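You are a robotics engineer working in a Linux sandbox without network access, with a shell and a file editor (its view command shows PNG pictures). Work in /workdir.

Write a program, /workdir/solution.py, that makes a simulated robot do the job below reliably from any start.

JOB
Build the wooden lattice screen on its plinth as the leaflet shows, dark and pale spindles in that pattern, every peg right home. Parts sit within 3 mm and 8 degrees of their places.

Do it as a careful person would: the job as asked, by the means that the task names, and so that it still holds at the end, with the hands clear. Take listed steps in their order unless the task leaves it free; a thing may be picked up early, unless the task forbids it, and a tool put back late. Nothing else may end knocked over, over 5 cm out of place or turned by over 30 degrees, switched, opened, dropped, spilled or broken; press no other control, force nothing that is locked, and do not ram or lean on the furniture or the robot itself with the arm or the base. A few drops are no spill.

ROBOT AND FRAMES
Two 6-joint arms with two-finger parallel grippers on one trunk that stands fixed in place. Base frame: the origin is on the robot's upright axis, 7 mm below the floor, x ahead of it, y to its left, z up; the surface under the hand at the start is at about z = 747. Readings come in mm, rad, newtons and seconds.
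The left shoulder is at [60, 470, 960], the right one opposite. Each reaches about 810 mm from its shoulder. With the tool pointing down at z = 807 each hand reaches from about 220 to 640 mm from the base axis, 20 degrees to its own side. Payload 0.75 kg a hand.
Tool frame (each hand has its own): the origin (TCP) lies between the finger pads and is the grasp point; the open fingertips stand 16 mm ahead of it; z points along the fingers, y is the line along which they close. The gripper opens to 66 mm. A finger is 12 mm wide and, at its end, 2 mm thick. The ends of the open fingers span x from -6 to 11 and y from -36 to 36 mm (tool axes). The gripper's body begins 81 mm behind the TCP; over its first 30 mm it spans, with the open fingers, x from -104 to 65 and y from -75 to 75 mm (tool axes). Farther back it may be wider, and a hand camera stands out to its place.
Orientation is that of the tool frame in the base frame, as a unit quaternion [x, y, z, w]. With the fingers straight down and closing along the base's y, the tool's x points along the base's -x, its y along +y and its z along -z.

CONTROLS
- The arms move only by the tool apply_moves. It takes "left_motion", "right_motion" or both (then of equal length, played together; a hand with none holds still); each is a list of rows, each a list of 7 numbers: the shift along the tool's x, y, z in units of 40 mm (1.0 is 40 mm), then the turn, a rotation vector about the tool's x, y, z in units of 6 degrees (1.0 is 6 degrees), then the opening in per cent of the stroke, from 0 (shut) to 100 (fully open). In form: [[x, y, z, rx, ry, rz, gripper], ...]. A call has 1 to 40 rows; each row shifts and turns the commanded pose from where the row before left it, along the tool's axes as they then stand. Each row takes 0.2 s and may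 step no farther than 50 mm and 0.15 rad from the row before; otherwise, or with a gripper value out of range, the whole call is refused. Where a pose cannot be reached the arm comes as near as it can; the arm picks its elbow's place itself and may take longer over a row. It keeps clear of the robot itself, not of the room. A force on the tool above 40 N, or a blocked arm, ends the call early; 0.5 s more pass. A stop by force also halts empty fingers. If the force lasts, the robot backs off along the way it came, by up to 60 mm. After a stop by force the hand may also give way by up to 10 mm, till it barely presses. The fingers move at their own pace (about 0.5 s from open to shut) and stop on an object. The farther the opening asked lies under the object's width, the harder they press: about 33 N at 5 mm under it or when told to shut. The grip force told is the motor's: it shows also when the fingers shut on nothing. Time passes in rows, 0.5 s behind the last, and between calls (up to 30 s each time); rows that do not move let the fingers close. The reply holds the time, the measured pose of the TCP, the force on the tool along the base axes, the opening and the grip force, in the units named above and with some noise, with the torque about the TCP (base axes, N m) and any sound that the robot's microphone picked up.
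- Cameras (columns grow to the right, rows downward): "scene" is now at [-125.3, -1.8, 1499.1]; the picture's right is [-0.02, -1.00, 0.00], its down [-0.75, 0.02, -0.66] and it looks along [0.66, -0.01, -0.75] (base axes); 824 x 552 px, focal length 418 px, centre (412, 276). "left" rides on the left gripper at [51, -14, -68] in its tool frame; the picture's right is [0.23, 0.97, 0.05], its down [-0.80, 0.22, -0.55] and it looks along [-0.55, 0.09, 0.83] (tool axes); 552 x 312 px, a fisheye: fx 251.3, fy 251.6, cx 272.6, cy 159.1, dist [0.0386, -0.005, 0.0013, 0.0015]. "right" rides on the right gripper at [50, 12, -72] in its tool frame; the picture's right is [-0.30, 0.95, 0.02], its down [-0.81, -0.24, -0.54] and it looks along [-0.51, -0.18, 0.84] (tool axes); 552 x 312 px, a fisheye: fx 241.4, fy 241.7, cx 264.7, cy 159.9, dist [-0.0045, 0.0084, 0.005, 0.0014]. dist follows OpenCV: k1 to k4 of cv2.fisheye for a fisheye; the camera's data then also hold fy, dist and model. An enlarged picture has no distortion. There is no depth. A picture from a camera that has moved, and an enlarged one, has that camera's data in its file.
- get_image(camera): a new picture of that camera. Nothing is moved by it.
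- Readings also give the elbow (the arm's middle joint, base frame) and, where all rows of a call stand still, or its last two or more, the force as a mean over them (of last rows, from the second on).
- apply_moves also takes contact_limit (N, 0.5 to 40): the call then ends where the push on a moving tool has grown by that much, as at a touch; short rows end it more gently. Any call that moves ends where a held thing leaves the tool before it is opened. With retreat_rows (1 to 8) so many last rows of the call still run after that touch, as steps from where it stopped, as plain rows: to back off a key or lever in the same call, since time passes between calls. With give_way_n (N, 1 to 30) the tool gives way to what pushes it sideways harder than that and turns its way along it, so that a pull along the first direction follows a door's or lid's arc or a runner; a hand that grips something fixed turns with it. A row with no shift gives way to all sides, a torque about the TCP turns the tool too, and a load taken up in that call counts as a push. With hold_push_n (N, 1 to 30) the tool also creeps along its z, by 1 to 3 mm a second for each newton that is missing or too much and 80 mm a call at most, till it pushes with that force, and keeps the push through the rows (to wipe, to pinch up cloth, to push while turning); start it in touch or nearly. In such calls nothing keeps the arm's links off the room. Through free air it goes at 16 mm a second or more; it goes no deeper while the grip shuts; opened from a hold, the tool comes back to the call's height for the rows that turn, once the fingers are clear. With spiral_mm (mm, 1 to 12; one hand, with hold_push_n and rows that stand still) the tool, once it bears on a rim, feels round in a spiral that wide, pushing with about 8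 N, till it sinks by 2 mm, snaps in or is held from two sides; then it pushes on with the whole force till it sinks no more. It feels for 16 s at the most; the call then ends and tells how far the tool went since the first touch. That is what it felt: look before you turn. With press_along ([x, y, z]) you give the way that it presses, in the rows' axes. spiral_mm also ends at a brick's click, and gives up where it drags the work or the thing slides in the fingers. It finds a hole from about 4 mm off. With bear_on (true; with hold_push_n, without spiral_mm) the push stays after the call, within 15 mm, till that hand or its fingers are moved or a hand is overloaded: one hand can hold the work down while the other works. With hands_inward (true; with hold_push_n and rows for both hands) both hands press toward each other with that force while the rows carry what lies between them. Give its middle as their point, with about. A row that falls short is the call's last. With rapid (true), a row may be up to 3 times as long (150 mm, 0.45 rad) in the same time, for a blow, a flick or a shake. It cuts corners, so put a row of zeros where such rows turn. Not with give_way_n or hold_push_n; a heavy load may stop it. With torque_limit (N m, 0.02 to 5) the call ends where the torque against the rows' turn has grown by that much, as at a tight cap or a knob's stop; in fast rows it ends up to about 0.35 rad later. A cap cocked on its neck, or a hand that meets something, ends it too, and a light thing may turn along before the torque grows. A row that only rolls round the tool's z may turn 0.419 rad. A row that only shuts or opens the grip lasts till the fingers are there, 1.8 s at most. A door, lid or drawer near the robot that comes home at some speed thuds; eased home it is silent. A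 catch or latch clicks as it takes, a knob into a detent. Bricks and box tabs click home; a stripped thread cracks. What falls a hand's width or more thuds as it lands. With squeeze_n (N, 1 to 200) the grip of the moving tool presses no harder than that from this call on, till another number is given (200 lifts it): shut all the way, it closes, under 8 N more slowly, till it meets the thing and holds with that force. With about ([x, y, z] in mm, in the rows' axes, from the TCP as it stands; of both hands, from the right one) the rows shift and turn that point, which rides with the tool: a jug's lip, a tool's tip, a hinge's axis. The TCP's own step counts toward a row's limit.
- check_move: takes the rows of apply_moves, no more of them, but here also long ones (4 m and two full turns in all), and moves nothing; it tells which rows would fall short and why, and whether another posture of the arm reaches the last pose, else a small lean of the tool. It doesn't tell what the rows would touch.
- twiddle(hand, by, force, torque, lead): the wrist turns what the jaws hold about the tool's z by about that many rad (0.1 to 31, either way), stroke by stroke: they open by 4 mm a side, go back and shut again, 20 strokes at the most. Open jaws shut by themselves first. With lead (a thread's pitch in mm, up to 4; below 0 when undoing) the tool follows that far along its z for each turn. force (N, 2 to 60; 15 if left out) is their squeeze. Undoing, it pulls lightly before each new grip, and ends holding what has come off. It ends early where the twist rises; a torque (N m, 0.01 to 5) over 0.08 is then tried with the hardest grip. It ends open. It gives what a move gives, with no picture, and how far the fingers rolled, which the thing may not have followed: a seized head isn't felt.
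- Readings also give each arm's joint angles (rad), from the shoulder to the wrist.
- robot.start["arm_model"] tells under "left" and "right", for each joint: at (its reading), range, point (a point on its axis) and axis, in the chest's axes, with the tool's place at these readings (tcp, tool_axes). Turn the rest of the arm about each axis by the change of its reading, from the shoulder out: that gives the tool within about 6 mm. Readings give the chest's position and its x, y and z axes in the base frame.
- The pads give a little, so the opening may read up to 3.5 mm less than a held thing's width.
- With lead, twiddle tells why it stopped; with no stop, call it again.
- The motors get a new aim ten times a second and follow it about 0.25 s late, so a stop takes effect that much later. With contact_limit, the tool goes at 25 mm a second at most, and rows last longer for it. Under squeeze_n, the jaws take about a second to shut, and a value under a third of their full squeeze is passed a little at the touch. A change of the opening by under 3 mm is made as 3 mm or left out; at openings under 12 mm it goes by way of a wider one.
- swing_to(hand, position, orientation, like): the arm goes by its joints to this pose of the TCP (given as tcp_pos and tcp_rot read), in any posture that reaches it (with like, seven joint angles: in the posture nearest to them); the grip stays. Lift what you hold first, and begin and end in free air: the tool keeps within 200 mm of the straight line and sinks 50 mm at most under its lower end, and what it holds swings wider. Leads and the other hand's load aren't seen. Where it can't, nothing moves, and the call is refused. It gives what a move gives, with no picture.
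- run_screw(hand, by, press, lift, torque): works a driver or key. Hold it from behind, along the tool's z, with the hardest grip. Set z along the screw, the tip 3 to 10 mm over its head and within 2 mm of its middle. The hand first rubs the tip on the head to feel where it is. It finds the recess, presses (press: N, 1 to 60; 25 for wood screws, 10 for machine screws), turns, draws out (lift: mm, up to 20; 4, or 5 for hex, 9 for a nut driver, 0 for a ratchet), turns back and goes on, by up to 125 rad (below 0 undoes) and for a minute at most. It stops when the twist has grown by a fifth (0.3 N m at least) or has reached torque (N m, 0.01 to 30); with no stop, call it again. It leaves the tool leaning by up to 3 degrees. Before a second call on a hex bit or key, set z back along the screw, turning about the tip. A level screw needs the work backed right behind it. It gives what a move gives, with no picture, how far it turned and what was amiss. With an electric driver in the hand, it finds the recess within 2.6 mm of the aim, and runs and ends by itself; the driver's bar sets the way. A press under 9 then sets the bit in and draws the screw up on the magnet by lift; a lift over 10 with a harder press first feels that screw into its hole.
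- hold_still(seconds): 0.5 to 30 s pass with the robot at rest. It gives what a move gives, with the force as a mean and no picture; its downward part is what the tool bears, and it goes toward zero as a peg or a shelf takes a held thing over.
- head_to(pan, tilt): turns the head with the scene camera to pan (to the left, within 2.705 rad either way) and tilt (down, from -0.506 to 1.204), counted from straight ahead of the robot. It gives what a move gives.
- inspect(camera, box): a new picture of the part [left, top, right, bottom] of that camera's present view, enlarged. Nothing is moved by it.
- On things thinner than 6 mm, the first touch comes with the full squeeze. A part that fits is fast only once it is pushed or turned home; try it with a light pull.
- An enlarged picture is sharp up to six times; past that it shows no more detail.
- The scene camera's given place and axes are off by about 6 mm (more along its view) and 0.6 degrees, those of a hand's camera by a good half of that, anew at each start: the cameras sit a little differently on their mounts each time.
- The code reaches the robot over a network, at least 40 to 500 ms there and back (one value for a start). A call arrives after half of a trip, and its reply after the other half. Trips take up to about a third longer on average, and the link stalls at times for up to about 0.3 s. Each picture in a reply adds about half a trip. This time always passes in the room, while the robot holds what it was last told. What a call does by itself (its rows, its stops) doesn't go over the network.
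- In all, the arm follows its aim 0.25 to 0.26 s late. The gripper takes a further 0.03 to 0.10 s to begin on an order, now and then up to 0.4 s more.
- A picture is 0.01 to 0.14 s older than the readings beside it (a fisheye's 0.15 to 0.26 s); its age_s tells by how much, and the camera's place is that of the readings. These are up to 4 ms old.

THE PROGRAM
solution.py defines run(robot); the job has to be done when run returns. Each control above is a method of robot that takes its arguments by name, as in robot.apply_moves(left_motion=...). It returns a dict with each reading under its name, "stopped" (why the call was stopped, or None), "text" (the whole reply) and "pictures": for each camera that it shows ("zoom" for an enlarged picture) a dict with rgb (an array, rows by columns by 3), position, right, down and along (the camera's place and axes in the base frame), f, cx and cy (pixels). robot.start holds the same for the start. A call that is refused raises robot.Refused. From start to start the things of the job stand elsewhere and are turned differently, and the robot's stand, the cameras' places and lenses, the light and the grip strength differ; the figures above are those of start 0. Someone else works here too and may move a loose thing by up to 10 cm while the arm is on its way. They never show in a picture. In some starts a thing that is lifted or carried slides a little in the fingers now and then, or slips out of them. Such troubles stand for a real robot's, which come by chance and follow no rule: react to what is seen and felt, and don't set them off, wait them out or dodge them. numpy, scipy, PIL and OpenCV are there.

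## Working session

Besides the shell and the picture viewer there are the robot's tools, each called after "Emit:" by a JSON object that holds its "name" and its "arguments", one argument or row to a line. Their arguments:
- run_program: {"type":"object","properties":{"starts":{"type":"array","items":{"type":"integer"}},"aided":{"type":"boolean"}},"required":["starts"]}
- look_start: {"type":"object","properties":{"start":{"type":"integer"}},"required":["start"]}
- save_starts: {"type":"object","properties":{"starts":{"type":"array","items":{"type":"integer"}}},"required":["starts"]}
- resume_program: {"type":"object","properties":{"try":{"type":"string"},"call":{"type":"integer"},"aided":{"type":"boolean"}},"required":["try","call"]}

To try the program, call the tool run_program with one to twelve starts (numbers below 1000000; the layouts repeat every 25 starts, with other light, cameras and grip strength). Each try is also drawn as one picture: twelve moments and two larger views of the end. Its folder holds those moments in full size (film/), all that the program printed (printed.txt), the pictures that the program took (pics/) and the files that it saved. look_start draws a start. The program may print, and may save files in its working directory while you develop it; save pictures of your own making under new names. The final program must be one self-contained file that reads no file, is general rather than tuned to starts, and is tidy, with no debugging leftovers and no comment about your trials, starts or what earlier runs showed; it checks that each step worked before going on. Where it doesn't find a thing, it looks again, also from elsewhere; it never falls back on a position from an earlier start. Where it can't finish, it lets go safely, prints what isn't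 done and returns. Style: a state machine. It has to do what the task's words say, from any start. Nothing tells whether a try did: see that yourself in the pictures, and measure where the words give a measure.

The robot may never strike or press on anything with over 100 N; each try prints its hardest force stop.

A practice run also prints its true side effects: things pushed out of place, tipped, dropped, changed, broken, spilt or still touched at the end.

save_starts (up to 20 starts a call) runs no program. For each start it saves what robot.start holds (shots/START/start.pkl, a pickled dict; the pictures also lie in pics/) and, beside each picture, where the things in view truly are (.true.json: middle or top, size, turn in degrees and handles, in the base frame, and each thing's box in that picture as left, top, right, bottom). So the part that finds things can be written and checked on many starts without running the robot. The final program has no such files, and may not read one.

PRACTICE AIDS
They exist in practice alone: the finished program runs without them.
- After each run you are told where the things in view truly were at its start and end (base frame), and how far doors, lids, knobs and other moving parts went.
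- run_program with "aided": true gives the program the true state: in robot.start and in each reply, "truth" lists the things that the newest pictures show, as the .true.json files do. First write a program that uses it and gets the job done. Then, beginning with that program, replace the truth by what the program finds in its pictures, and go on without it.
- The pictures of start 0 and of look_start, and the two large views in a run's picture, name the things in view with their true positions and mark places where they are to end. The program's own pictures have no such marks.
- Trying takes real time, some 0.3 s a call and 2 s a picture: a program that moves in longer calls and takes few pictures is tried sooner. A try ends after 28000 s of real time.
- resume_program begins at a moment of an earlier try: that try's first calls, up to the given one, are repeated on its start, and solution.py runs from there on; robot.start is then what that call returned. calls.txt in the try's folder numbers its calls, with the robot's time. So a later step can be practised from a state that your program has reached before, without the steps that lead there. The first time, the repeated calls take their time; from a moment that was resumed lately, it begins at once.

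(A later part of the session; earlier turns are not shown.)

```bash
cd /workdir && cat src/40_shapes.py src/50_fitting.py
```

```text
# ---------------------------------------------------------------- the shapes of the parts

COLUMNS = np.array([-78.0, -26.0, 26.0, 78.0])
POSTS = np.array([-130.0, 130.0])
SPINDLE_PROFILE = [(4.4, 10.4), (7.05, 9.05), (9.5, 5.4), (10.9, 6.8), (12, 4.6), (13.9, 4.6), (15.4, 7.4),
                   (17.7, 8.35), (20, 7.8), (20.01, 3.9), (27.75, 3.9), (29, 2.65), (29.01, 0)]
ARCHES = [(0, 31, 40), (56, 24, 28), (-56, 24, 28), (98, 16, 17), (-98, 16, 17)]
CHAMFER = 1.05


def box_planes(pose, boxes, margin=0.0):
    """Boxes (middle and half size, in a frame) as the six planes of each: normal and offset, in the parent."""
    normals = np.vstack([pose[:3, :3].T, -pose[:3, :3].T])
    offsets = carry(pose, boxes[:, :3]) @ normals.T + np.tile(boxes[:, 3:], 2) + margin
    return np.concatenate([np.broadcast_to(normals, (len(boxes), 6, 3)), offsets[..., None]], -1)


def finger_planes(tool, opening, margin):
    """The two wedge-shaped fingers and their roots, each as six planes."""
    wedges = []
    for side in (-1, 1):
        normals = unit([(0, -side, -0.1), (0, side, 0.41), (1, 0, 0.2), (-1, 0, 0.42), (0, 0, 1), (0, 0, -1)])
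        y = side * opening / 2
        points = np.array([(0, y, 17), (0, y + 1.5 * side, 17), (8, 0, 17), (-0.5, 0, 17), (0, 0, 17), (0, 0, -45)])
        normals = normals @ tool[:3, :3].T
        wedges.append(np.c_[normals, (normals * carry(tool, points)).sum(1) + margin])
    roots = np.array([(0, side * (opening / 2 + 16), -52, 29, 10, 11) for side in (-1, 1)])
    return np.vstack([wedges, box_planes(tool, roots, margin)])


def hidden(points, eye, solids):
    """Which points the eye cannot see for convex solids, each given by six planes."""
    if not len(solids):
        return np.zeros(len(points), bool)
    normals = solids[..., :3].reshape(-1, 3).T
    room = (solids[..., 3].ravel() - points @ normals).reshape(len(points), len(solids), 6)
    rate = ((eye - points) @ normals).reshape(room.shape) + 1e-9
    crossing = room / rate
    enter = np.where(rate < 0, crossing, 0).max(-1)
    leave = np.where(rate > 0, crossing, 1).min(-1)
    return (enter < leave).any(-1)


def strokes(corners, spacing):
    """Points and tangents along a chain of straight lines."""
    rows = []
    for start, end in zip(np.array(corners, float), np.array(corners[1:], float)):
        count = int(np.clip(np.sqrt(norm(end - start) * 20) / spacing, 1, 40))
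        rows += [np.r_[start + (end - start) * (k + 0.5) / count, unit(end - start)] for k in range(count)]
    return np.array(rows)


class Shape:
    """A part's form at a scale: boxes that hold it, sharp edges, holes from above and turned sections."""

    def __init__(self, scale):
        self.scale = scale
        self.blocks = np.zeros((0, 6))
        self.boxes = np.zeros((0, 6))
        self.edges = np.zeros((0, 6))
        self.holes = np.zeros((0, 4))
        self.turned = []

    def add_box(self, middle, half):
        self.boxes = np.vstack([self.boxes, self.scale * np.r_[middle, half]])

    def add_edges(self, corners):
        self.edges = np.vstack([self.edges, strokes(self.scale * np.array(corners), 4.0)])

    def add_block(self, middle, half):
        self.add_box(middle, half)
        self.blocks = np.vstack([self.blocks, self.boxes[-1]])
        for axis, a, b in itertools.product(range(3), (-1, 1), (-1, 1)):
            self.add_edges([middle + np.roll([end, a, b], axis) * half for end in (-1, 1)])

    def add_holes(self, xs, y, z, radius):
        self.holes = np.vstack([self.holes, [self.scale * np.array([x, y, z, radius]) for x in xs]])

    def add_turned(self, axes, profile):
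        self.turned.append((axes, self.scale * np.array(profile, float)))

    def rims(self, eye):
        """The outline of the dark of each hole."""
        angles = np.arange(16) * np.pi / 8
        out = np.c_[np.cos(angles), np.sin(angles), 0 * angles]
        rims = self.holes[:, None, :3] + self.holes[:, None, 3:] * out
        facing = ((eye - rims) * (UP - out)).sum(-1, keepdims=True) > 0
        rims = rims + CHAMFER * self.scale * np.where(facing, -UP, out)
        rows = np.concatenate([rims, np.broadcast_to(np.cross(UP, out), rims.shape)], -1)
        return rows[unit(eye - self.holes[:, :3])[:, 2] > 0.3].reshape(-1, 6)

    @staticmethod
    def contour(profile, eye):
        """The outline and the sharp rims of a body turned about z."""
        rows = []
        steps = np.diff(profile, axis=0)
        slopes = unit(steps)
        far, bearing = norm(eye[:2]) + 1e-6, heading(eye)

        def facing(k, place, angles):
            return slopes[k, 0] * (far * np.cos(angles - bearing) - place[1]) - slopes[k, 1] * (eye[2] - place[0])

        for k, step in enumerate(steps):
            cosine = 1 - facing(k, profile[k], bearing) / (far * max(slopes[k, 0], 1e-6))
            if abs(cosine) < 1:
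                for angle in bearing + np.arccos(cosine) * np.array([-1, 1]):
                    ends = [(r * np.cos(angle), r * np.sin(angle), z) for z, r in profile[k:k + 2]]
                    rows.append(strokes(ends, 2.6))
            bend = slopes[k - 1, 1] * slopes[k, 0] - slopes[k - 1, 0] * slopes[k, 1]
            if k and bend > 0:
                z, r = profile[k]
                angles = bearing + np.linspace(0, 2 * np.pi, int(8 + 3 * r), endpoint=False)
                before, after = facing(k - 1, profile[k], angles) > 0, facing(k, profile[k], angles) > 0
                angles = angles[(before | after) if bend > 0.9 else (before ^ after)]
                c, s = np.cos(angles), np.sin(angles)
                rows.append(np.c_[r * c, r * s, z + 0 * c, -s, c, 0 * c])
        return np.vstack(rows)

    def outline(self, eye):
        """Points and tangents of the edges that show from an eye, all in the part's frame."""
        rows = [self.edges]
        for axes, profile in self.turned:
            rows.append((self.contour(profile, eye @ axes).reshape(-1, 3) @ axes.T).reshape(-1, 6))
        rows = np.vstack(rows)
        rows = np.vstack([rows[~hidden(rows[:, :3], eye, box_planes(frame(), self.blocks, -0.15))], self.rims(eye)])
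        for axes, profile in self.turned:
            march = (rows[:, None, :3] + unit(eye - rows[:, None, :3]) * np.geomspace(0.7, 40, 22)[:, None]) @ axes
            inside = norm(march[..., :2]) < np.interp(march[..., 2], *profile.T, left=0, right=0) - 0.15
            rows = rows[~inside.any(1)]
        return rows[:, :3], rows[:, 3:]


def make_shapes(scale):
    """The shapes of the kit. Long parts lie along their x, with the origin in the middle of the underside."""
    shapes = {kind: Shape(scale) for kind in ("plinth", "spindle", "bar", "stile", "rail", "crest", "rack")}
    plinth, spindle, bar, stile, rail, crest, rack = shapes.values()

    plinth.add_block((0, 0, 6), (159.5, 49.5, 5.5))
    plinth.add_block((0, 0, 18), (150, 20, 6))
    plinth.add_holes(COLUMNS, 0, 24, 4.25)
    plinth.add_holes(POSTS, 0, 24, 5.15)

    spindle.add_turned(np.eye(3), [(-z, r) for z, r in SPINDLE_PROFILE[::-1]] + SPINDLE_PROFILE)
    for half in ((10, 10, 8), (8, 8, 20), (3.9, 3.9, 29)):
        spindle.add_box((0, 0, 0), half)

    for x in COLUMNS:
        bar.add_block((x, 0, 10), (10, 10, 10))
    for x in (-120.25, 120.25):
        bar.add_block((x, 0, 10), (3.75, 3.75, 8))
    bar.add_holes(COLUMNS, 0, 20, 4.2)
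    bar.add_box((0, 0, 10), (116, 8.5, 8.5))
    bar.blocks = np.vstack([bar.blocks, bar.boxes[-1]])

    stile.add_block((-3.5, 0, 80), (8.5, 12, 80))
    for y in (-8.4, 8.4):
        stile.add_block((8.5, y, 80), (3.5, 3.6, 80))
    joint = (np.abs(stile.edges[:, 0] - 5 * scale) < 0.01) & (np.abs(stile.edges[:, 1]) > 4 * scale)
    stile.edges = stile.edges[~joint]
    stile.add_turned(np.eye(3), [(160, 3.9), (186.75, 3.9), (188, 2.65), (188.01, 0)])
    stile.add_turned(np.eye(3), [(-12.01, 0), (-12, 3.6), (-10.75, 4.85), (0, 4.85)])
    stile.add_box((0, 0, 88), (4.5, 4.5, 100))

    rail.add_block((0, 0, 9), (146, 12, 9))
    rail.add_holes([*COLUMNS, *POSTS], 0, 18, 4.25)

    crest.add_block((0, 0, 5), (146, 12, 5))
    crest.add_holes(POSTS, 0, 10, 4.25)
    for x, half, height in ARCHES:
        crest.add_box((x, 0, 10 + height / 2), (half, 7, height / 2))
        crest.blocks = np.vstack([crest.blocks, scale * np.array([x, 0, 10, 0.8 * half, 7, 0.55 * height])])
        arch = [(1, 0), (0.95, 0.3), (0.78, 0.58), (0.47, 0.82), (0, 1)]
        for y, side in itertools.product((-7, 7), (-1, 1)):
            crest.add_edges([(x + side * half * u, y, 10 + height * v) for u, v in arch])

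    rack.add_block((0, 0, 2), (126, 47, 2))
    for y in (-26, 26):
        rack.add_block((0, y, 11), (120, 15, 7))
    return shapes
# ---------------------------------------------------------------- fitting a shape to pictures

BINS = 8


def tones(rgb):
    """Brightness and two tints, on scales where the edges of the parts count alike."""
    red, green, blue = cv2.split(np.log(rgb.astype(np.float32) + 14))
    return cv2.merge([0.5 * (red + green), 2.2 * (red - green), green - blue])


def edge_maps(view, tolerance):
    """For each direction of an edge: how clear an edge lies within so many pixels, at half size."""
    image = cv2.pyrDown(tones(view.rgb))
    gx, gy = (cv2.Sobel(image, -1, k, 1 - k) / 8 for k in (1, 0))
    xx, xy, yy = (gx * gx).sum(-1), (gx * gy).sum(-1), (gy * gy).sum(-1)
    angles = np.arange(BINS, dtype=np.float32) * np.pi / BINS
    across = [np.sqrt(c * c * xx + 2 * c * s * xy + s * s * yy + 1e-6) for c, s in zip(np.cos(angles), np.sin(angles))]
    clear = [np.maximum(across[k] - 1.5 * across[k - BINS // 2], 0) for k in range(BINS)]
    clear = [c / (c + 0.02 + blur(np.sqrt(xx + yy), 4)) for c in clear]
    maps = []
    for radius in tolerance:
        disc = cv2.getStructuringElement(cv2.MORPH_ELLIPSE, (2 * int(radius / 4) + 1,) * 2)
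        maps.append(np.array([blur(cv2.dilate(c, disc), max(radius / 4, 0.5)) for c in clear]))
    return maps


class Sight:
    """The outline of a shape in one view, and how it moves with the unknowns of a fit."""

    def __init__(self, view, shape, pose_of, x, solids):
        self.view, self.x = view, x
        pose = pose_of(x)
        points, tangents = shape.outline(local(pose, view.eye))
        seen = view.inside(view.project(carry(pose, points)), 4)
        seen[seen] = ~hidden(carry(pose, points[seen]), view.eye, np.vstack([solids, view.solids]))
        points, tangents, self.share = points[seen], tangents[seen], seen.mean()
        self.pixels, slope = jacobian(lambda x: view.project(carry(pose_of(x), points)).ravel(), x)
        self.pixels, self.slope = self.pixels.reshape(-1, 2), slope.reshape(-1, 2, len(x))
        self.along = unit(view.project(carry(pose, points + 0.1 * tangents)) - self.pixels)
        self.normals = self.along[:, ::-1] * [1, -1]
        self.zoom = view.f / np.median(np.r_[norm(carry(pose, points) - view.eye), norm(pose[:3, 3] - view.eye)])

    def scores(self, maps, xs):
        """The summed clearness of the edges under the outline, for many values of the unknowns."""
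        some = slice(None, None, len(self.pixels) // 150 + 1)
        pixels = (self.pixels[some, :, None] + self.slope[some] @ (xs - self.x).T) / 2 + 0.5
        bins = np.round(np.arctan2(*self.normals[some, ::-1].T) * BINS / np.pi).astype(int) % BINS
        u, v = (np.clip(pixels[:, k].astype(int), 0, maps.shape[2 - k] - 1) for k in range(2))
        return maps[bins[:, None], v, u].sum(0) * some.step

    def find_edges(self, image, search):
        """The clearest edges across the outline at each of its points: their offsets and their clearness."""
        offsets = np.arange(-search - 2, search + 3)
        grid = self.pixels[:, None] + offsets[:, None] * self.normals[:, None]
        colours = sum(cv2.remap(image, (grid + k * self.along[:, None]).astype(np.float32), None, cv2.INTER_LINEAR,
                                borderMode=cv2.BORDER_REPLICATE) for k in (-2, 0, 2)) / 3
        steep = norm(colours[:, 2:] - colours[:, :-2])
        three = np.array([steep[:, :-2], steep[:, 1:-1], steep[:, 2:]])
        floor = 0.015 + 1.5 * np.percentile(steep, 40, axis=1, keepdims=True)
        clear = np.where(three.argmax(0) == 1, three[1] ** 2 / (three[1] ** 2 + floor ** 2), 0)
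        clear *= np.sqrt(three[1] / (cv2.dilate(three[1], np.ones((1, 9))) + 1e-6))
        best = np.argsort(-clear, axis=1)[:, :4]
        self.offsets = np.take_along_axis(offsets[2:-2] + np.clip(peak_offset(three), -1, 1), best, 1)
        self.clear = np.take_along_axis(clear, best, 1)
        self.rate = (self.slope * self.normals[..., None]).sum(1)

    def misses(self, x, tolerance):
        """For each point, how far off its likeliest edge is, and how much that counts."""
        miss = self.offsets - (self.rate @ (x - self.x))[:, None]
        weight = self.clear / (1 + (miss / tolerance) ** 2) ** 2
        best = weight.argmax(1)[:, None]
        return np.take_along_axis(miss, best, 1)[:, 0], np.take_along_axis(weight, best, 1)[:, 0]


class Fit:
    """The pose in which a shape's outline lies best on the edges in some views.

    The start is in doubt by the spread: shifts, turns (degrees) and growth, in and about the frame given.
    quality is the share of the outline that lies on edges, and share the part of it that is in sight.
    """

    def __init__(self, shape, start, spread, views, solids=np.zeros((0, 6, 4)), about=None):
        self.start, self.about = start, start if about is None else about
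        spread = np.r_[spread, 0][:7] * np.array([1, 1, 1, *[np.pi / 180] * 3, 1])
        self.basis = np.diag(spread)[:, spread > 0]
        self.pose, self.quality, self.share, self.count, self.growth = start, 0.0, 0.0, 0, 1.0
        x = np.zeros(self.basis.shape[1])

        def sights_at(x):
            sights = [Sight(view, shape, self.pose_of, x, solids) for view in views]
            return [sight for sight in sights if len(sight.pixels) >= 10]

        sights = sights_at(x)
        if sights:
            x = self.search(sights, x)
        images = {view: blur(tones(view.rgb), 0.8) for view in views}
        for tolerances in ((5, 4, 3, 2), (2, 1.5, 1.5, 1.5)):
            self.sights = sights_at(x)
            if not self.sights:
                return
            for sight in self.sights:
                sight.find_edges(images[sight.view], 9)
            for tolerance in tolerances:
                x = self.improve(x, tolerance)
        self.pose = self.pose_of(x)
        self.growth = norm(self.pose[:3, 0])
        self.pose[:3, :3] /= self.growth
        weights = np.concatenate([sight.misses(x, 2.5)[1] for sight in self.sights])
        self.quality, self.count = weights.mean(), len(weights)
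        self.share = max(sight.share for sight in self.sights)
        self.strain = np.abs(x).max()
        self.x = x  # DEV

    def pose_of(self, x):
        step = self.basis @ x
        return self.about @ frame(turn(step[3:6]) * (1 + step[6]), step[:3]) @ inverse(self.about) @ self.start

    @staticmethod
    def search(sights, x):
        """Tries many poses at random, and then others ever closer round the best of them."""
        dice = np.random.default_rng(0)
        moves = np.sqrt(np.max([(sight.slope ** 2).sum(1).mean(0) for sight in sights], 0)) + 1e-6
        tolerances = np.geomspace(np.clip(0.4 * moves.max(), 4, 14), 3, 3)
        maps = [edge_maps(sight.view, tolerances) for sight in sights]
        count = sum(len(sight.pixels) for sight in sights)
        xs = np.vstack([x, 1.2 * dice.normal(size=(2500, len(x)))])
        for level in (0, 0, 1, 1, 2, 2):
            score = sum(sight.scores(own[level], xs) for sight, own in zip(sights, maps)) / count
            best = xs[np.argsort(0.002 * (xs ** 2).sum(1) - score)[:30]]
            jitter = np.minimum(0.5 * tolerances[level] / moves, 0.5)
            xs = np.vstack([best, np.repeat(best, 25, 0) + jitter * dice.normal(size=(750, len(x)))])
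        return best[0]

    def improve(self, x, tolerance):
        self.normal, pull = np.eye(len(x)), -x
        for sight in self.sights:
            miss, weight = sight.misses(x, tolerance)
            weighed = sight.rate.T * weight / (1.5 + 0.25 * sight.zoom) ** 2
            self.normal, pull = self.normal + weighed @ sight.rate, pull + weighed @ miss
        return x + np.linalg.solve(self.normal, pull)
```

```bash
cd /workdir && cat exp/dev.py exp/e_cal.py exp/e_ins.py exp/e5.py tools/build.py tools/lib.py tools/ls_starts.py
```

```text
# ---- dev only
import os, pickle, time, traceback, sys
np.set_printoptions(precision=2, suppress=True, linewidth=220)
class Recorder:
    def __init__(s, robot):
        s._r = robot; s.start = robot.start; s.Refused = robot.Refused; s.n = 0; s.clock = 0; s.truth = robot.start.get('truth')
        s._f = open('rec.pkl', 'wb'); s._put('start', {}, robot.start)
    def _put(s, name, kw, r):
        if isinstance(r, dict):
            s.clock = r.get('clock', s.clock); s.truth = r.get('truth', s.truth)
            r = dict(r); r['pictures'] = {k: {a: b for a, b in v.items() if a != 'rgb'} for k, v in r.get('pictures', {}).items()}
        pickle.dump((s.n, name, kw, r), s._f); s._f.flush()
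    def __getattr__(s, name):
        if name.startswith('_'): raise AttributeError(name)
        def call(**kw):
            s.n += 1
            try: r = getattr(s._r, name)(**kw)
            except s.Refused as e:
                s._put(name, kw, str(e)); log('REFUSED', name, str(e)[:200]); raise
            s._put(name, kw, r)
            if r.get('stopped'): log('STOPPED', r['stopped'])
            for l in r['text'].split('\n'):
                if name not in ('inspect', 'get_image') and not l.startswith(('left_', 'right_', 'clock', 'chest', 'head pan', 'left joints allow', 'right joints allow')): log('TEXT', l)
            return r
        return call
REC = None
LOG = None
def log(*a):
    global LOG
    if LOG is None: LOG = open('out.txt', 'w') if REC is not None and isinstance(REC, Recorder) else sys.stdout
    print('[%d %.0fs]' % (REC.n, REC.clock) if REC else '', *a, file=LOG, flush=True)
def dev_wrap(fn):
    def run(robot):
        global REC
        REC = Recorder(robot); t0 = time.time()
        try: fn(REC)
        except Exception: log(traceback.format_exc()); print('EXC', traceback.format_exc()[-300:])
        log('real %.0f s, cpu %.0f s' % (time.time() - t0, time.process_time()))
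    return run
class _P(pickle.Pickler):
    def persistent_id(s, o):
        if isinstance(o, Recorder): return 'robot'
        if isinstance(o, type) and globals().get(o.__name__) is o and o.__module__ == __name__: return 'class:' + o.__name__
class _U(pickle.Unpickler):
    def persistent_load(s, k): return REC if k == 'robot' else globals()[k[6:]]
def save_state(obj, name=None):
    with open(name or 'state_%d.pkl' % REC.n, 'wb') as f: _P(f).dump(obj)
def load_state(path):
    with open(path, 'rb') as f: return _U(f).load()
def overlay(view, items, g=0.75):
    im=(255*(view.rgb/255.)**g).astype(np.uint8).copy()
    for it in items:
        if isinstance(it, Fit):
            for s in getattr(it,'sights',[]):
                if s.view is view:
                    x=it.x; w=s.misses(x,2.5)[1]
                    for p,k in zip(s.pixels+s.slope@(x-s.x),w): cv2.circle(im,tuple((p*8).astype(int)),10,(0,255,255) if k>.4 else (255,0,0),-1,cv2.LINE_AA,3)
        else:
            shape,pose=it[:2]; P,_=shape.outline(local(pose,view.eye))
            for p in view.project(carry(pose,P)):
                if abs(p).max()<3000: cv2.circle(im,tuple((p*8).astype(int)),8,it[2] if len(it)>2 else (0,255,255),-1,cv2.LINE_AA,3)
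    return im
def deg6(d): return d*[1,1,1,57.3,57.3,57.3]
# (along, across, height, lean, veer, roll)
SURVEY = [(-150, 330, 245, -15, 0, 0), (-20, 300, 245, 10, 60, 110), (-170, 200, 245, 0, 0, -70), (-60, 100, 120, 10, 0, 50),
          (-170, 60, 90, 5, 0, -40), (-60, 30, 110, 25, 0, 140), (-160, 20, 150, 30, 30, 20), (-130, 90, 110, -15, -40, -40)]
def easy(a,p,lean,veer=0,roll=0,pull=10):
    for k in range(30):
        q=a.reach(a.leaning(p,lean,veer,roll))
        if q is not None: return q
        lean+=3; veer*=.9; p=p+pull*unit((a.shoulder-p)*[1,1,0])
def setup(robot):
    head=Head(robot); arms=[Arm(robot,'left'),Arm(robot,'right')]
    for a in arms:
        a.swing(easy(a,np.r_[a.pose[:2,3],1110],10)); a.swing(a.rest)
    pose=find_mat(head.overview(),750.)
    mosaic=[head.look(carry(pose,[u,v,0]),130) for v in (300,0,-300) for u in (-130,110)]
    mat=Mat(pose,mosaic); S=[]
    for a in arms:
        for u,v,h,lean,veer,roll in SURVEY:
            q=easy(a,carry(pose,[u,-a.sign*v,h]),lean,veer,roll)
            a.swing(q); a.read(robot.hold_still(seconds=0.5)); view=a.look(); m=mat.locate(view,(45,6,3),30)
            log(a.side,q,None if m is None else len(m[0]))
            if m is not None: S.append((view,*m))
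        a.swing(easy(a,carry(pose,[-150,-a.sign*200,300]),15)); a.swing(a.rest)
    z=calibrate(head,arms,mat,S)
    for v in mosaic+[head.whole]: v.pose=head.true_camera(v.read_pose)
    mat=Mat(find_mat(head.whole,z),mosaic)
    log('z',z,'head',head.error[:3],head.error[3:]*57.3)
    for a in arms: log(a.offsets*57.3,a.mount_error[:3],a.mount_error[3:]*57.3)
    D=[]
    for v,_,_ in S:
        p0=v.pose; m=mat.locate(v,(3,3),30); D.append(step_between(p0,v.pose)*[1,1,1,57.3,57.3,57.3])
    log('resid',np.sqrt((np.array(D)**2).mean(0)),np.median(np.abs(D),0))
    return head,arms,mat,mosaic,[s[0] for s in S]
STIFF=np.array([43,265,227,78,37,10.4])*1000
def tr(robot,p,r=30):
    return [(t['name'][:6],t['centre'],t['tilt'],t['yaw']) for t in robot.truth if norm(np.array(t['centre'])-p)<r or 'plinth' in t['name']]
def push(a,q,F,point,way,rows=3,**kw):
    J=a.motion_per_joint(q,point)[:3]
    aim=q-a.offsets-a.lag(q,way)-a.bias+J.T@F/STIFF
    a.play([a.aim+(aim-a.aim)*(k+1)/rows for k in range(rows)]+[aim]*2,**kw)
def best_yaw(a,H,P):
    best=None
    for yaw in np.radians(np.arange(0,360,5)):
        T=P@frame(about_z(yaw))@inverse(H); q=a.reach(T)
        if q is not None and (best is None or q[2]>best[0]): best=(q[2],yaw)
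    return best[1]
def keep_roll(H,H0):
    z=H[:3,2]; x=unit(H0[:3,0]-z*(z@H0[:3,0])); return frame(np.c_[x,np.cross(z,x),z],H[:3,3])
def run(robot):
    head,arms,mat=load_state('/workdir/runs/010_start0/state_12.pkl'); L,R=arms; a=L; V={}
    s=0.9435; sh=make_shapes(s)
    PL=frame(about_z(np.radians(-70.35)),[483.7,-3.7,755.1])
    H=frame(about_y(np.radians(180+24)),[2.6,0,8])
    v=a.look(carry(a.pose,[0,0,10]),45); H=keep_roll(inverse(a.pose)@Fit(sh['spindle'],a.pose@H,(2,2,2,4,4,0),[v]).pose,H)
    seat=frame(None,[-26*s,0,44*s]); seat=seat@frame(about_z(best_yaw(a,H,PL@seat)))
    goal=lambda h: PL@seat@frame(None,[0,0,h])@inverse(H)
    def see(name,first=False):
        nonlocal H,PL
        v=a.look(carry(a.pose@H,[0,0,-10]),60); V[name]=v
        f=Fit(sh['spindle'],a.pose@H,(1,1,2,2,2,0),[v]); H=keep_roll(inverse(a.pose)@f.pose,H)
        P0=frame(about_z(heading(PL[:3,0])),PL[:3,3])
        g=Fit(sh['plinth'],P0,(3,3,3,.3,.3,.5) if first else (1,1,1,.2,.2,.3),[v],box_planes(f.pose,sh['spindle'].boxes,1),about=P0@seat); PL=g.pose
        v.fits=[f,g]
        rel=inverse(PL@seat)@f.pose
        log(name,'tip',carry(rel,[0,0,-29*s])+[0,0,29*s],'tilt',rel[:2,2]*57.3,'H',H[:3,3],H[:2,2]*57.3,'err',(a.read_joints-a.aim)*1e3,tr(robot,f.pose[:3,3]))
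    def move(h,use):
        tip=frame(None,carry(H,[0,0,-27])); now=a.pose@tip
        d=step_between(now,goal(h)@tip)[:3]; J=a.motion_per_joint(a.joints,now[:3,3])[:3]
        dq=np.zeros(6)
        if len(use)==2: dq[use]=np.linalg.solve(J[:2,use],d[:2])
        else: dq[use]=np.linalg.solve(J[:,use],d)
        q0=a.joints; n=1 if len(use)==2 else 4
        a.follow([q0+dq*(k+1)/n for k in range(n)]); log('   want',dq*1e3,'got',(a.joints-q0)*1e3)
    a.swing(a.reach(goal(190))); a.glide(goal(35),20); log(a.joints); see('35',True)
    a.glide(goal(16),6); see('16')
    move(12,[1,3,4]); see('12')
    move(12,[3,4]); see('12b')
    move(4,[1,3,4]); see('4')
    move(-1,[1,3,4]); see('-1')
    for k in range(3):
        a.play([a.aim+[0,0.005,0,0,0,0]]); see('p%d'%k)
    a.play([a.aim-[0,0.015,0,0,0,0]]); see('rel')
    a.set_grip(30); see('open'); a.read(robot.hold_still(seconds=2)); see('open2')
    save_state((head,arms,mat,PL,H,seat))
    a.set_grip(0); see('regrip')
    for k in range(4):
        move(3*k+3,[1,3,4]); see('up%d'%k)
    save_state(V,'views.pkl')
    # joint behaviour in free air
    a.glide(goal(60),10); D=[]
    for j,st in ((0,.002),(3,.002),(4,.002),(5,.004),(1,.004),(2,.003)):
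        for sg in (1,-1):
            r=[]
            for k in range(14):
                d=np.zeros(6); d[j]=sg*st; q0=a.read_joints; a.play([a.aim+d]); r.append(((a.read_joints-q0)[j]*1e3,(a.read_joints-a.aim)[j]*1e3)); D.append((a.aim,a.read_joints))
            log(j,sg*st,'\n',np.array(r).T.round(1))
    save_state(D,'steps.pkl')
import sys,glob,re
# build.py final | build.py dev [exp.py]
mode=sys.argv[1]
parts=[open(f).read().strip('\n') for f in sorted(glob.glob('/workdir/src/*.py'))]
s='\n\n\n'.join(parts)+'\n'
if mode=='final':
    s=''.join(l for l in s.splitlines(True) if not l.lstrip().startswith('log(') and '# DEV' not in l)
else:
    s+='\n\n'+open('/workdir/exp/dev.py').read()
    for f in sys.argv[2:]: s+='\n\n'+open(f).read()
    s+='\nrun = dev_wrap(run)\n'
compile(s,'solution.py','exec')
open('/workdir/solution.py','w').write(s)
# exec this: gives all of src + dev in the caller's globals
import glob
for _f in sorted(glob.glob('/workdir/src/*.py'))+['/workdir/exp/dev.py']:
    exec(compile(open(_f).read(),_f,'exec'),globals())
def save(img,name='a'): cv2.imwrite('/workdir/tmp/%s.png'%name,np.ascontiguousarray(img[...,::-1]) if img.ndim==3 else img)
def tile(ims,cols,scale=1):
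    h=max(i.shape[0] for i in ims); w=max(i.shape[1] for i in ims)
    ims=[np.dstack([i]*3) if i.ndim==2 else i for i in ims]
    ims=[np.pad(i,((0,h-i.shape[0]),(0,w-i.shape[1]),(0,0))) for i in ims]
    ims+= [ims[0]*0]*(-len(ims)%cols)
    g=np.vstack([np.hstack(ims[k:k+cols]) for k in range(0,len(ims),cols)])
    return g if scale==1 else cv2.resize(g,None,fx=scale,fy=scale,interpolation=cv2.INTER_AREA)
def gamma(im,g=0.6): return (255*(im/255.)**g).astype(np.uint8)
def rectify(v,origin,ex,ey,xr,yr,res,grid=10,g=0.7):
    xs=np.arange(xr[0],xr[1],res); ys=np.arange(yr[0],yr[1],res)
    P=origin+xs[None,:,None]*ex+ys[:,None,None]*ey
    im=gamma(cv2.remap(v.rgb,v.project(P).astype(np.float32),None,cv2.INTER_CUBIC),g).copy()
    o=im.copy()
    for x in np.arange(np.ceil(xr[0]/grid)*grid,xr[1],grid):
        c=int(round((x-xr[0])/res)); cv2.line(o,(c,0),(c,len(ys)),(0,255,255) if x else (255,0,0),1)
    for y in np.arange(np.ceil(yr[0]/grid)*grid,yr[1],grid):
        c=int(round((y-yr[0])/res)); cv2.line(o,(0,c),(len(xs),c),(0,255,255) if y else (255,0,0),1)
    im=cv2.addWeighted(im,.7,o,.3,0)
    st=grid*(1 if grid/res>=28 else 2)
    for x in np.arange(np.ceil(xr[0]/st)*st,xr[1],st): cv2.putText(im,'%d'%x,(int((x-xr[0])/res)+1,10),0,.35,(255,255,0))
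    for y in np.arange(np.ceil(yr[0]/st)*st,yr[1],st): cv2.putText(im,'%d'%y,(0,int((y-yr[0])/res)-1),0,.35,(255,255,0))
    return im
def records(d):
    out=[]
    with open('/workdir/runs/%s/rec.pkl'%d,'rb') as f:
        while True:
            try: out.append(pickle.load(f))
            except EOFError: return out
def tcp_of(r,side):
    x,y,z,w=unit(r[side+'_tcp_rot']); return frame(turn(unit([x,y,z])*2*np.arctan2(norm([x,y,z]),w)),r[side+'_tcp_pos'])
import json,glob
for s in range(25):
    th={}
    for c in ('scene','left','right'):
        for t in json.load(open(f'shots/{s}/pics/000_{c}.true.json'))['things']:
            th[(t['name'],tuple(t['centre']))]=t
    print('---',s,len(th))
    out=[]
    for k in sorted(th):
        t=th[k]
        if 'spindle' in t['name']:
            out.append('%s%s(%d,%d)'%(t['name'][0],'' if t['tilt']==0 else '*%d'%t['tilt'],t['centre'][0],t['centre'][1]) + ('' if abs(t['centre'][2]-784)<13 or t['tilt'] else 'z%d'%t['centre'][2]))
            sz=t['size']
        else: print('  ',t['name'][:12],[int(v) for v in t['centre']],[int(v) for v in t['size']],t['yaw'],t['tilt'],end=';')
    print('\n  ',sz,' '.join(out))
```

View /workdir/start0/pics/000_scene.png

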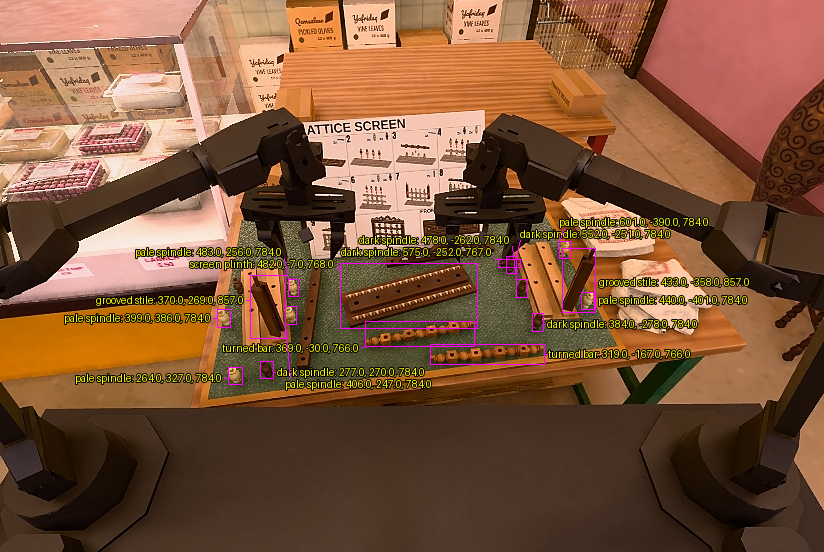

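```bash
cd /workdir && python3 tools/ls_starts.py
```

```text
--- 0 16
   grooved stil [370, 269, 857] [23, 23, 189] -106.0 0;   grooved stil [433, -358, 857] [23, 23, 189] 70.0 0;   screen plint [482, -7, 768] [302, 94, 23] -71.0 0;   turned bar [319, -167, 766] [234, 19, 19] 95.0 0;   turned bar [369, -30, 766] [234, 19, 19] -79.0 0;
   [20.0, 20.0, 55.0] d(277,270) d(384,-278) d(478,-262) d(552,-251) d*90(575,-252) p(264,327) p(399,386) p(406,247) p(440,-401) p(483,256) p(601,-390)
--- 1 16
   grooved stil [326, -353, 846] [24, 24, 197] -102.0 0;   grooved stil [646, 281, 846] [24, 24, 197] -100.0 0;   screen plint [514, -31, 754] [315, 98, 24] -110.0 0;   turned bar [333, -1, 752] [244, 20, 20] 77.0 0;   turned bar [375, -27, 752] [244, 20, 20] 71.0 0;
   [21.0, 21.0, 57.0] d(299,-302)z770 d(406,-433)z770 d*29(408,-271) d(440,232)z770 d*72(490,-295) p(293,-384)z770 p*61(342,-263) p*90(467,309) p(501,252) p(518,334)z770 p(674,213)z770
--- 2 16
   grooved stil [340, -452, 854] [24, 24, 200] 117.0 0;   grooved stil [404, 206, 854] [24, 24, 200] 71.0 0;   screen plint [476, -135, 760] [320, 100, 24] -92.0 0;   turned bar [300, -224, 758] [248, 20, 20] -98.0 0;   turned bar [348, -120, 758] [248, 20, 20] -78.0 0;
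   [21.0, 21.0, 58.0] d(291,140) d*90(308,-343) d(368,-506) d(409,-433) d(423,-349) p(253,-431) p(383,273) p(437,-541) p(446,132) p(497,231) p(569,179)
--- 3 16
   grooved stil [377, -433, 849] [24, 24, 197] -90.0 0;   grooved stil [506, 193, 849] [24, 24, 197] 155.0 0;   screen plint [542, -109, 757] [314, 98, 24] -97.0 0;   turned bar [376, -59, 755] [243, 20, 20] 83.0 0;   turned bar [441, -57, 755] [243, 20, 20] 65.0 0;
   [21.0, 21.0, 57.0] d(325,-312) d(421,-335) d(441,258) d(495,-349) d(519,-403) p(285,-355) p(463,-504) p(510,293) p*71(543,137) p(563,327) p(629,144)
--- 4 16
   grooved stil [584, -270, 839] [22, 22, 185] 83.0 0;   grooved stil [592, 378, 839] [22, 22, 185] 111.0 0;   screen plint [522, 20, 752] [296, 92, 22] 72.0 0;   turned bar [319, 31, 750] [229, 18, 18] 85.0 0;   turned bar [404, 5, 750] [229, 18, 18] 83.0 0;
   [19.0, 19.0, 54.0] d(305,317)z768 d(370,-255)z768 d(435,-219)z768 d(450,-304) d(525,-229)z768 p(350,354)z768 p(401,-386)z768 p(434,426)z768 p*69(481,274) p(527,317) p*90(568,-388)
--- 5 16
   grooved stil [420, -358, 862] [24, 24, 198] -16.0 0;   grooved stil [525, 384, 862] [24, 24, 198] -78.0 0;   screen plint [491, 23, 769] [316, 99, 24] -76.0 0;   turned bar [314, 5, 767] [245, 20, 20] 94.0 0;   turned bar [364, -14, 767] [245, 20, 20] 91.0 0;
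   [21.0, 21.0, 57.0] d*90(287,277) d(427,-251) d*90(539,-230) d(556,-331) d*90(604,-187) p*90(341,405) p(380,327) p(401,413) p(438,-409) p*95(487,-290) p(520,285)
--- 6 16
   grooved stil [360, 297, 855] [23, 23, 191] 108.0 0;   grooved stil [480, -313, 855] [23, 23, 191] -74.0 0;   screen plint [512, 55, 765] [306, 96, 23] -89.0 0;   turned bar [318, -75, 763] [237, 19, 19] -67.0 0;   turned bar [372, 62, 763] [237, 19, 19] 106.0 0;
   [20.0, 20.0, 55.0] d(311,297) d(379,-291) d(524,-217) d*82(584,-184) d(594,-225) p*90(318,405) p*90(384,415) p(400,-344) p(471,389) p(487,340) p(587,-371)
--- 7 16
   grooved stil [561, -307, 844] [23, 23, 195] 155.0 0;   grooved stil [634, 293, 844] [23, 23, 195] 26.0 0;   screen plint [485, -23, 752] [312, 98, 23] -110.0 0;   turned bar [328, -45, 750] [242, 20, 20] -89.0 0;   turned bar [382, 4, 750] [242, 20, 20] 84.0 0;
   [20.0, 20.0, 57.0] d*57(383,-252) d(421,-416)z768 d(434,270) d*44(469,-320) d(551,268) p(324,334)z768 p(368,-415)z768 p(425,-303) p(480,401)z768 p(492,269) p*90(536,-420)
--- 8 16
   grooved stil [396, 317, 852] [24, 24, 200] 77.0 0;   grooved stil [481, -301, 852] [24, 24, 200] 139.0 0;   screen plint [559, 45, 758] [319, 100, 24] -97.0 0;   turned bar [338, 36, 756] [247, 20, 20] -74.0 0;   turned bar [415, 8, 756] [247, 20, 20] -70.0 0;
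   [21.0, 21.0, 58.0] d(432,-269) d(480,-215) d(523,-369) d(559,-285) d*90(617,434) p(372,341) p(382,-298) p(441,442) p(475,372) p(535,373) p(589,-343)
--- 9 16
   grooved stil [335, -421, 857] [23, 23, 195] -180.0 0;   grooved stil [387, 217, 857] [23, 23, 195] 75.0 0;   screen plint [515, -140, 765] [311, 97, 23] -101.0 0;   turned bar [265, -72, 763] [241, 19, 19] -99.0 0;   turned bar [371, -44, 763] [241, 19, 19] -128.0 0;
   [20.0, 20.0, 56.0] d(395,161) d(413,-535) d(456,-419) d(472,-370) d(526,-457) p(337,-518) p*90(338,179) p(448,285) p(459,152) p*90(487,293) p(550,-485)
--- 10 16
   grooved stil [346, 345, 845] [23, 23, 191] 49.0 0;   grooved stil [523, -305, 845] [23, 23, 191] 84.0 0;   screen plint [532, 62, 755] [305, 95, 23] -83.0 0;   turned bar [326, 54, 753] [237, 19, 19] -90.0 0;   turned bar [407, 50, 753] [237, 19, 19] 98.0 0;
   [20.0, 20.0, 55.0] d(426,-254)z771 d*90(499,404) d(538,-264) d*90(538,447) d(613,-221) p(264,351)z771 p(421,400) p*90(449,459) p(475,327) p(496,-338)z771 p(662,-320)z771
--- 11 16
   grooved stil [531, -330, 849] [23, 23, 189] 15.0 0;   grooved stil [576, 361, 849] [23, 23, 189] 39.0 0;   screen plint [563, 17, 760] [302, 95, 23] -79.0 0;   turned bar [388, -74, 758] [234, 19, 19] 88.0 0;   turned bar [453, -41, 758] [234, 19, 19] 85.0 0;
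   [20.0, 20.0, 55.0] d*64(411,238) d*50(543,-244) d(578,-245) d(590,-361) d(607,-321) p(395,364) p(424,418) p(448,305) p(494,-375) p(545,278) p(710,-369)
--- 12 16
   grooved stil [331, -510, 856] [23, 23, 189] 59.0 0;   grooved stil [646, 109, 856] [23, 23, 189] -109.0 0;   screen plint [473, -196, 768] [302, 94, 23] -108.0 0;   turned bar [246, -318, 766] [234, 19, 19] 81.0 0;   turned bar [381, -211, 766] [234, 19, 19] -106.0 0;
   [20.0, 20.0, 55.0] d*90(429,-477) d(451,123) d(460,-536) d(470,-486) d(505,-522) p(313,-560) p(374,183) p*90(476,-597) p(504,105) p(511,202) p*90(592,126)
--- 13 16
   grooved stil [384, -377, 856] [24, 24, 200] -86.0 0;   grooved stil [403, 259, 856] [24, 24, 200] -119.0 0;   screen plint [496, -4, 762] [319, 100, 24] -82.0 0;   turned bar [334, -68, 760] [247, 20, 20] 90.0 0;   turned bar [393, -13, 760] [247, 20, 20] 91.0 0;
   [21.0, 21.0, 58.0] d(450,-431) d(454,-276) d(583,-363) d(595,334) d(601,281) p(456,359) p(464,-371) p(548,-341) p(550,304) p(585,-415) p(612,238)
--- 14 16
   grooved stil [335, -338, 855] [22, 22, 186] 7.0 0;   grooved stil [448, 258, 855] [22, 22, 186] -55.0 0;   screen plint [499, -32, 768] [297, 93, 22] -93.0 0;   turned bar [267, -110, 766] [230, 19, 19] -98.0 0;   turned bar [341, -66, 766] [230, 19, 19] -103.0 0;
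   [19.0, 19.0, 54.0] d(308,-300) d(354,-417) d*90(408,-330) d*90(443,-296) d(451,212) p(277,-403) p*93(395,-284) p*90(464,359) p(481,345) p(573,220) p(587,268)
--- 15 16
   grooved stil [354, -359, 856] [23, 23, 190] -109.0 0;   grooved stil [565, 282, 856] [23, 23, 190] -98.0 0;   screen plint [458, -45, 766] [304, 95, 23] -105.0 0;   turned bar [303, -48, 764] [236, 19, 19] 79.0 0;   turned bar [360, -63, 764] [236, 19, 19] 73.0 0;
   [20.0, 20.0, 55.0] d(322,-323) d(357,289) d(418,-428) d(493,-429) d(505,-302) p*90(342,361) p(387,-292) p(403,393) p(426,251) p*74(495,199) p(550,-370)
--- 16 16
   grooved stil [371, 289, 862] [24, 24, 198] 13.0 0;   grooved stil [585, -253, 862] [24, 24, 198] 147.0 0;   screen plint [540, 21, 769] [317, 99, 24] -79.0 0;   turned bar [299, 4, 767] [245, 20, 20] 104.0 0;   turned bar [363, 57, 767] [245, 20, 20] 90.0 0;
   [21.0, 21.0, 57.0] d(387,-268) d(445,-228) d(448,-292) d(506,-259) d*90(558,426) p(261,329) p(296,-303) p(387,418) p(444,350) p(476,-352) p*90(493,413)
--- 17 16
   grooved stil [421, 386, 846] [23, 23, 192] -146.0 0;   grooved stil [649, -253, 846] [23, 23, 192] 66.0 0;   screen plint [566, 109, 756] [307, 96, 23] -70.0 0;   turned bar [376, 54, 754] [238, 19, 19] -81.0 0;   turned bar [431, 72, 754] [238, 19, 19] 95.0 0;
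   [20.0, 20.0, 56.0] d(473,-174) d(505,-245) d(526,-198) d*90(587,-164) d(616,425) p(376,-225) p(458,502) p*90(475,430) p(503,530)z762 p(557,-269) p(563,406)
--- 18 16
   grooved stil [298, 371, 855] [24, 24, 199] 112.0 0;   grooved stil [315, -231, 855] [24, 24, 199] -88.0 0;   screen plint [422, 95, 762] [317, 99, 24] -73.0 0;   turned bar [253, 83, 760] [246, 20, 20] -86.0 0;   turned bar [308, 102, 760] [246, 20, 20] -81.0 0;
   [21.0, 21.0, 57.0] d(272,-226) d(353,-322) d(391,-262) d(452,-215) d*90(457,488) p(232,445) p(287,-336) p(337,397) p(343,516) p*59(351,323) p(360,-204)
--- 19 16
   grooved stil [288, -425, 852] [24, 24, 196] -110.0 0;   grooved stil [302, 198, 852] [24, 24, 196] 94.0 0;   screen plint [403, -109, 760] [313, 98, 24] -96.0 0;   turned bar [231, -70, 758] [243, 20, 20] 95.0 0;   turned bar [283, -102, 758] [243, 20, 20] 88.0 0;
   [21.0, 21.0, 57.0] d(236,208) d(297,-265) d(351,-355) d*90(414,-339) d(439,196) p(270,255) p(353,-417) p(368,125) p(369,-445) p(435,118) p(452,-414)
--- 20 16
   grooved stil [487, -455, 855] [23, 23, 192] 104.0 0;   grooved stil [637, 124, 855] [23, 23, 192] 33.0 0;   screen plint [487, -200, 765] [306, 96, 23] -95.0 0;   turned bar [293, -133, 763] [237, 19, 19] 76.0 0;   turned bar [354, -171, 763] [237, 19, 19] 69.0 0;
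   [20.0, 20.0, 55.0] d(290,-443) d(338,-593) d(358,-491) d(413,-475) d*90(478,137) p(256,-493) p(399,203) p(431,-569) p*61(508,39) p(519,213) p*90(597,28)
--- 21 16
   grooved stil [393, 242, 854] [23, 23, 195] -29.0 0;   grooved stil [411, -375, 854] [23, 23, 195] -78.0 0;   screen plint [485, -10, 762] [312, 98, 23] -102.0 0;   turned bar [275, -268, 760] [242, 20, 20] -91.0 0;   turned bar [314, -11, 760] [242, 20, 20] -89.0 0;
   [20.0, 20.0, 57.0] d(341,285) d(487,-359) d(531,-320) d*90(556,-401) d(595,-309) p(402,406) p(427,-424) p(483,-416) p(511,329) p(525,278) p(559,245)
--- 22 16
   grooved stil [363, -373, 853] [23, 23, 191] -87.0 0;   grooved stil [525, 302, 853] [23, 23, 191] -89.0 0;   screen plint [470, -12, 764] [305, 95, 23] 97.0 0;   turned bar [275, -33, 762] [236, 19, 19] 91.0 0;   turned bar [336, -54, 762] [236, 19, 19] 85.0 0;
   [20.0, 20.0, 55.0] d(294,242) d(336,-293) d*45(422,-273) d(439,-369) d*90(547,-322) p(250,306) p(342,356) p(381,-456) p(390,213) p(457,-407) p(475,213)
--- 23 16
   grooved stil [308, 306, 853] [24, 24, 198] -166.0 0;   grooved stil [451, -302, 853] [24, 24, 198] -85.0 0;   screen plint [458, 39, 760] [316, 99, 24] -63.0 0;   turned bar [327, 18, 758] [245, 20, 20] 110.0 0;   turned bar [373, 6, 758] [245, 20, 20] 105.0 0;
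   [21.0, 21.0, 57.0] d(338,280) d(465,-213) d(544,-331) d(576,-190) d(589,-290) p(429,406) p(443,331) p(451,-380) p*90(474,-298) p(502,342) p(552,319)
--- 24 16
   grooved stil [456, -355, 859] [24, 24, 198] -101.0 0;   grooved stil [553, 378, 859] [24, 24, 198] -76.0 0;   screen plint [519, 10, 766] [316, 99, 24] -81.0 0;   turned bar [339, -4, 764] [245, 20, 20] 97.0 0;   turned bar [432, -4, 764] [245, 20, 20] 98.0 0;
   [21.0, 21.0, 57.0] d(293,251) d(434,-248) d*90(494,-348) d(565,-316) d*90(633,-233) p(263,338) p(308,330) p(397,252) p(404,-378) p(485,336) p(640,-375)
```

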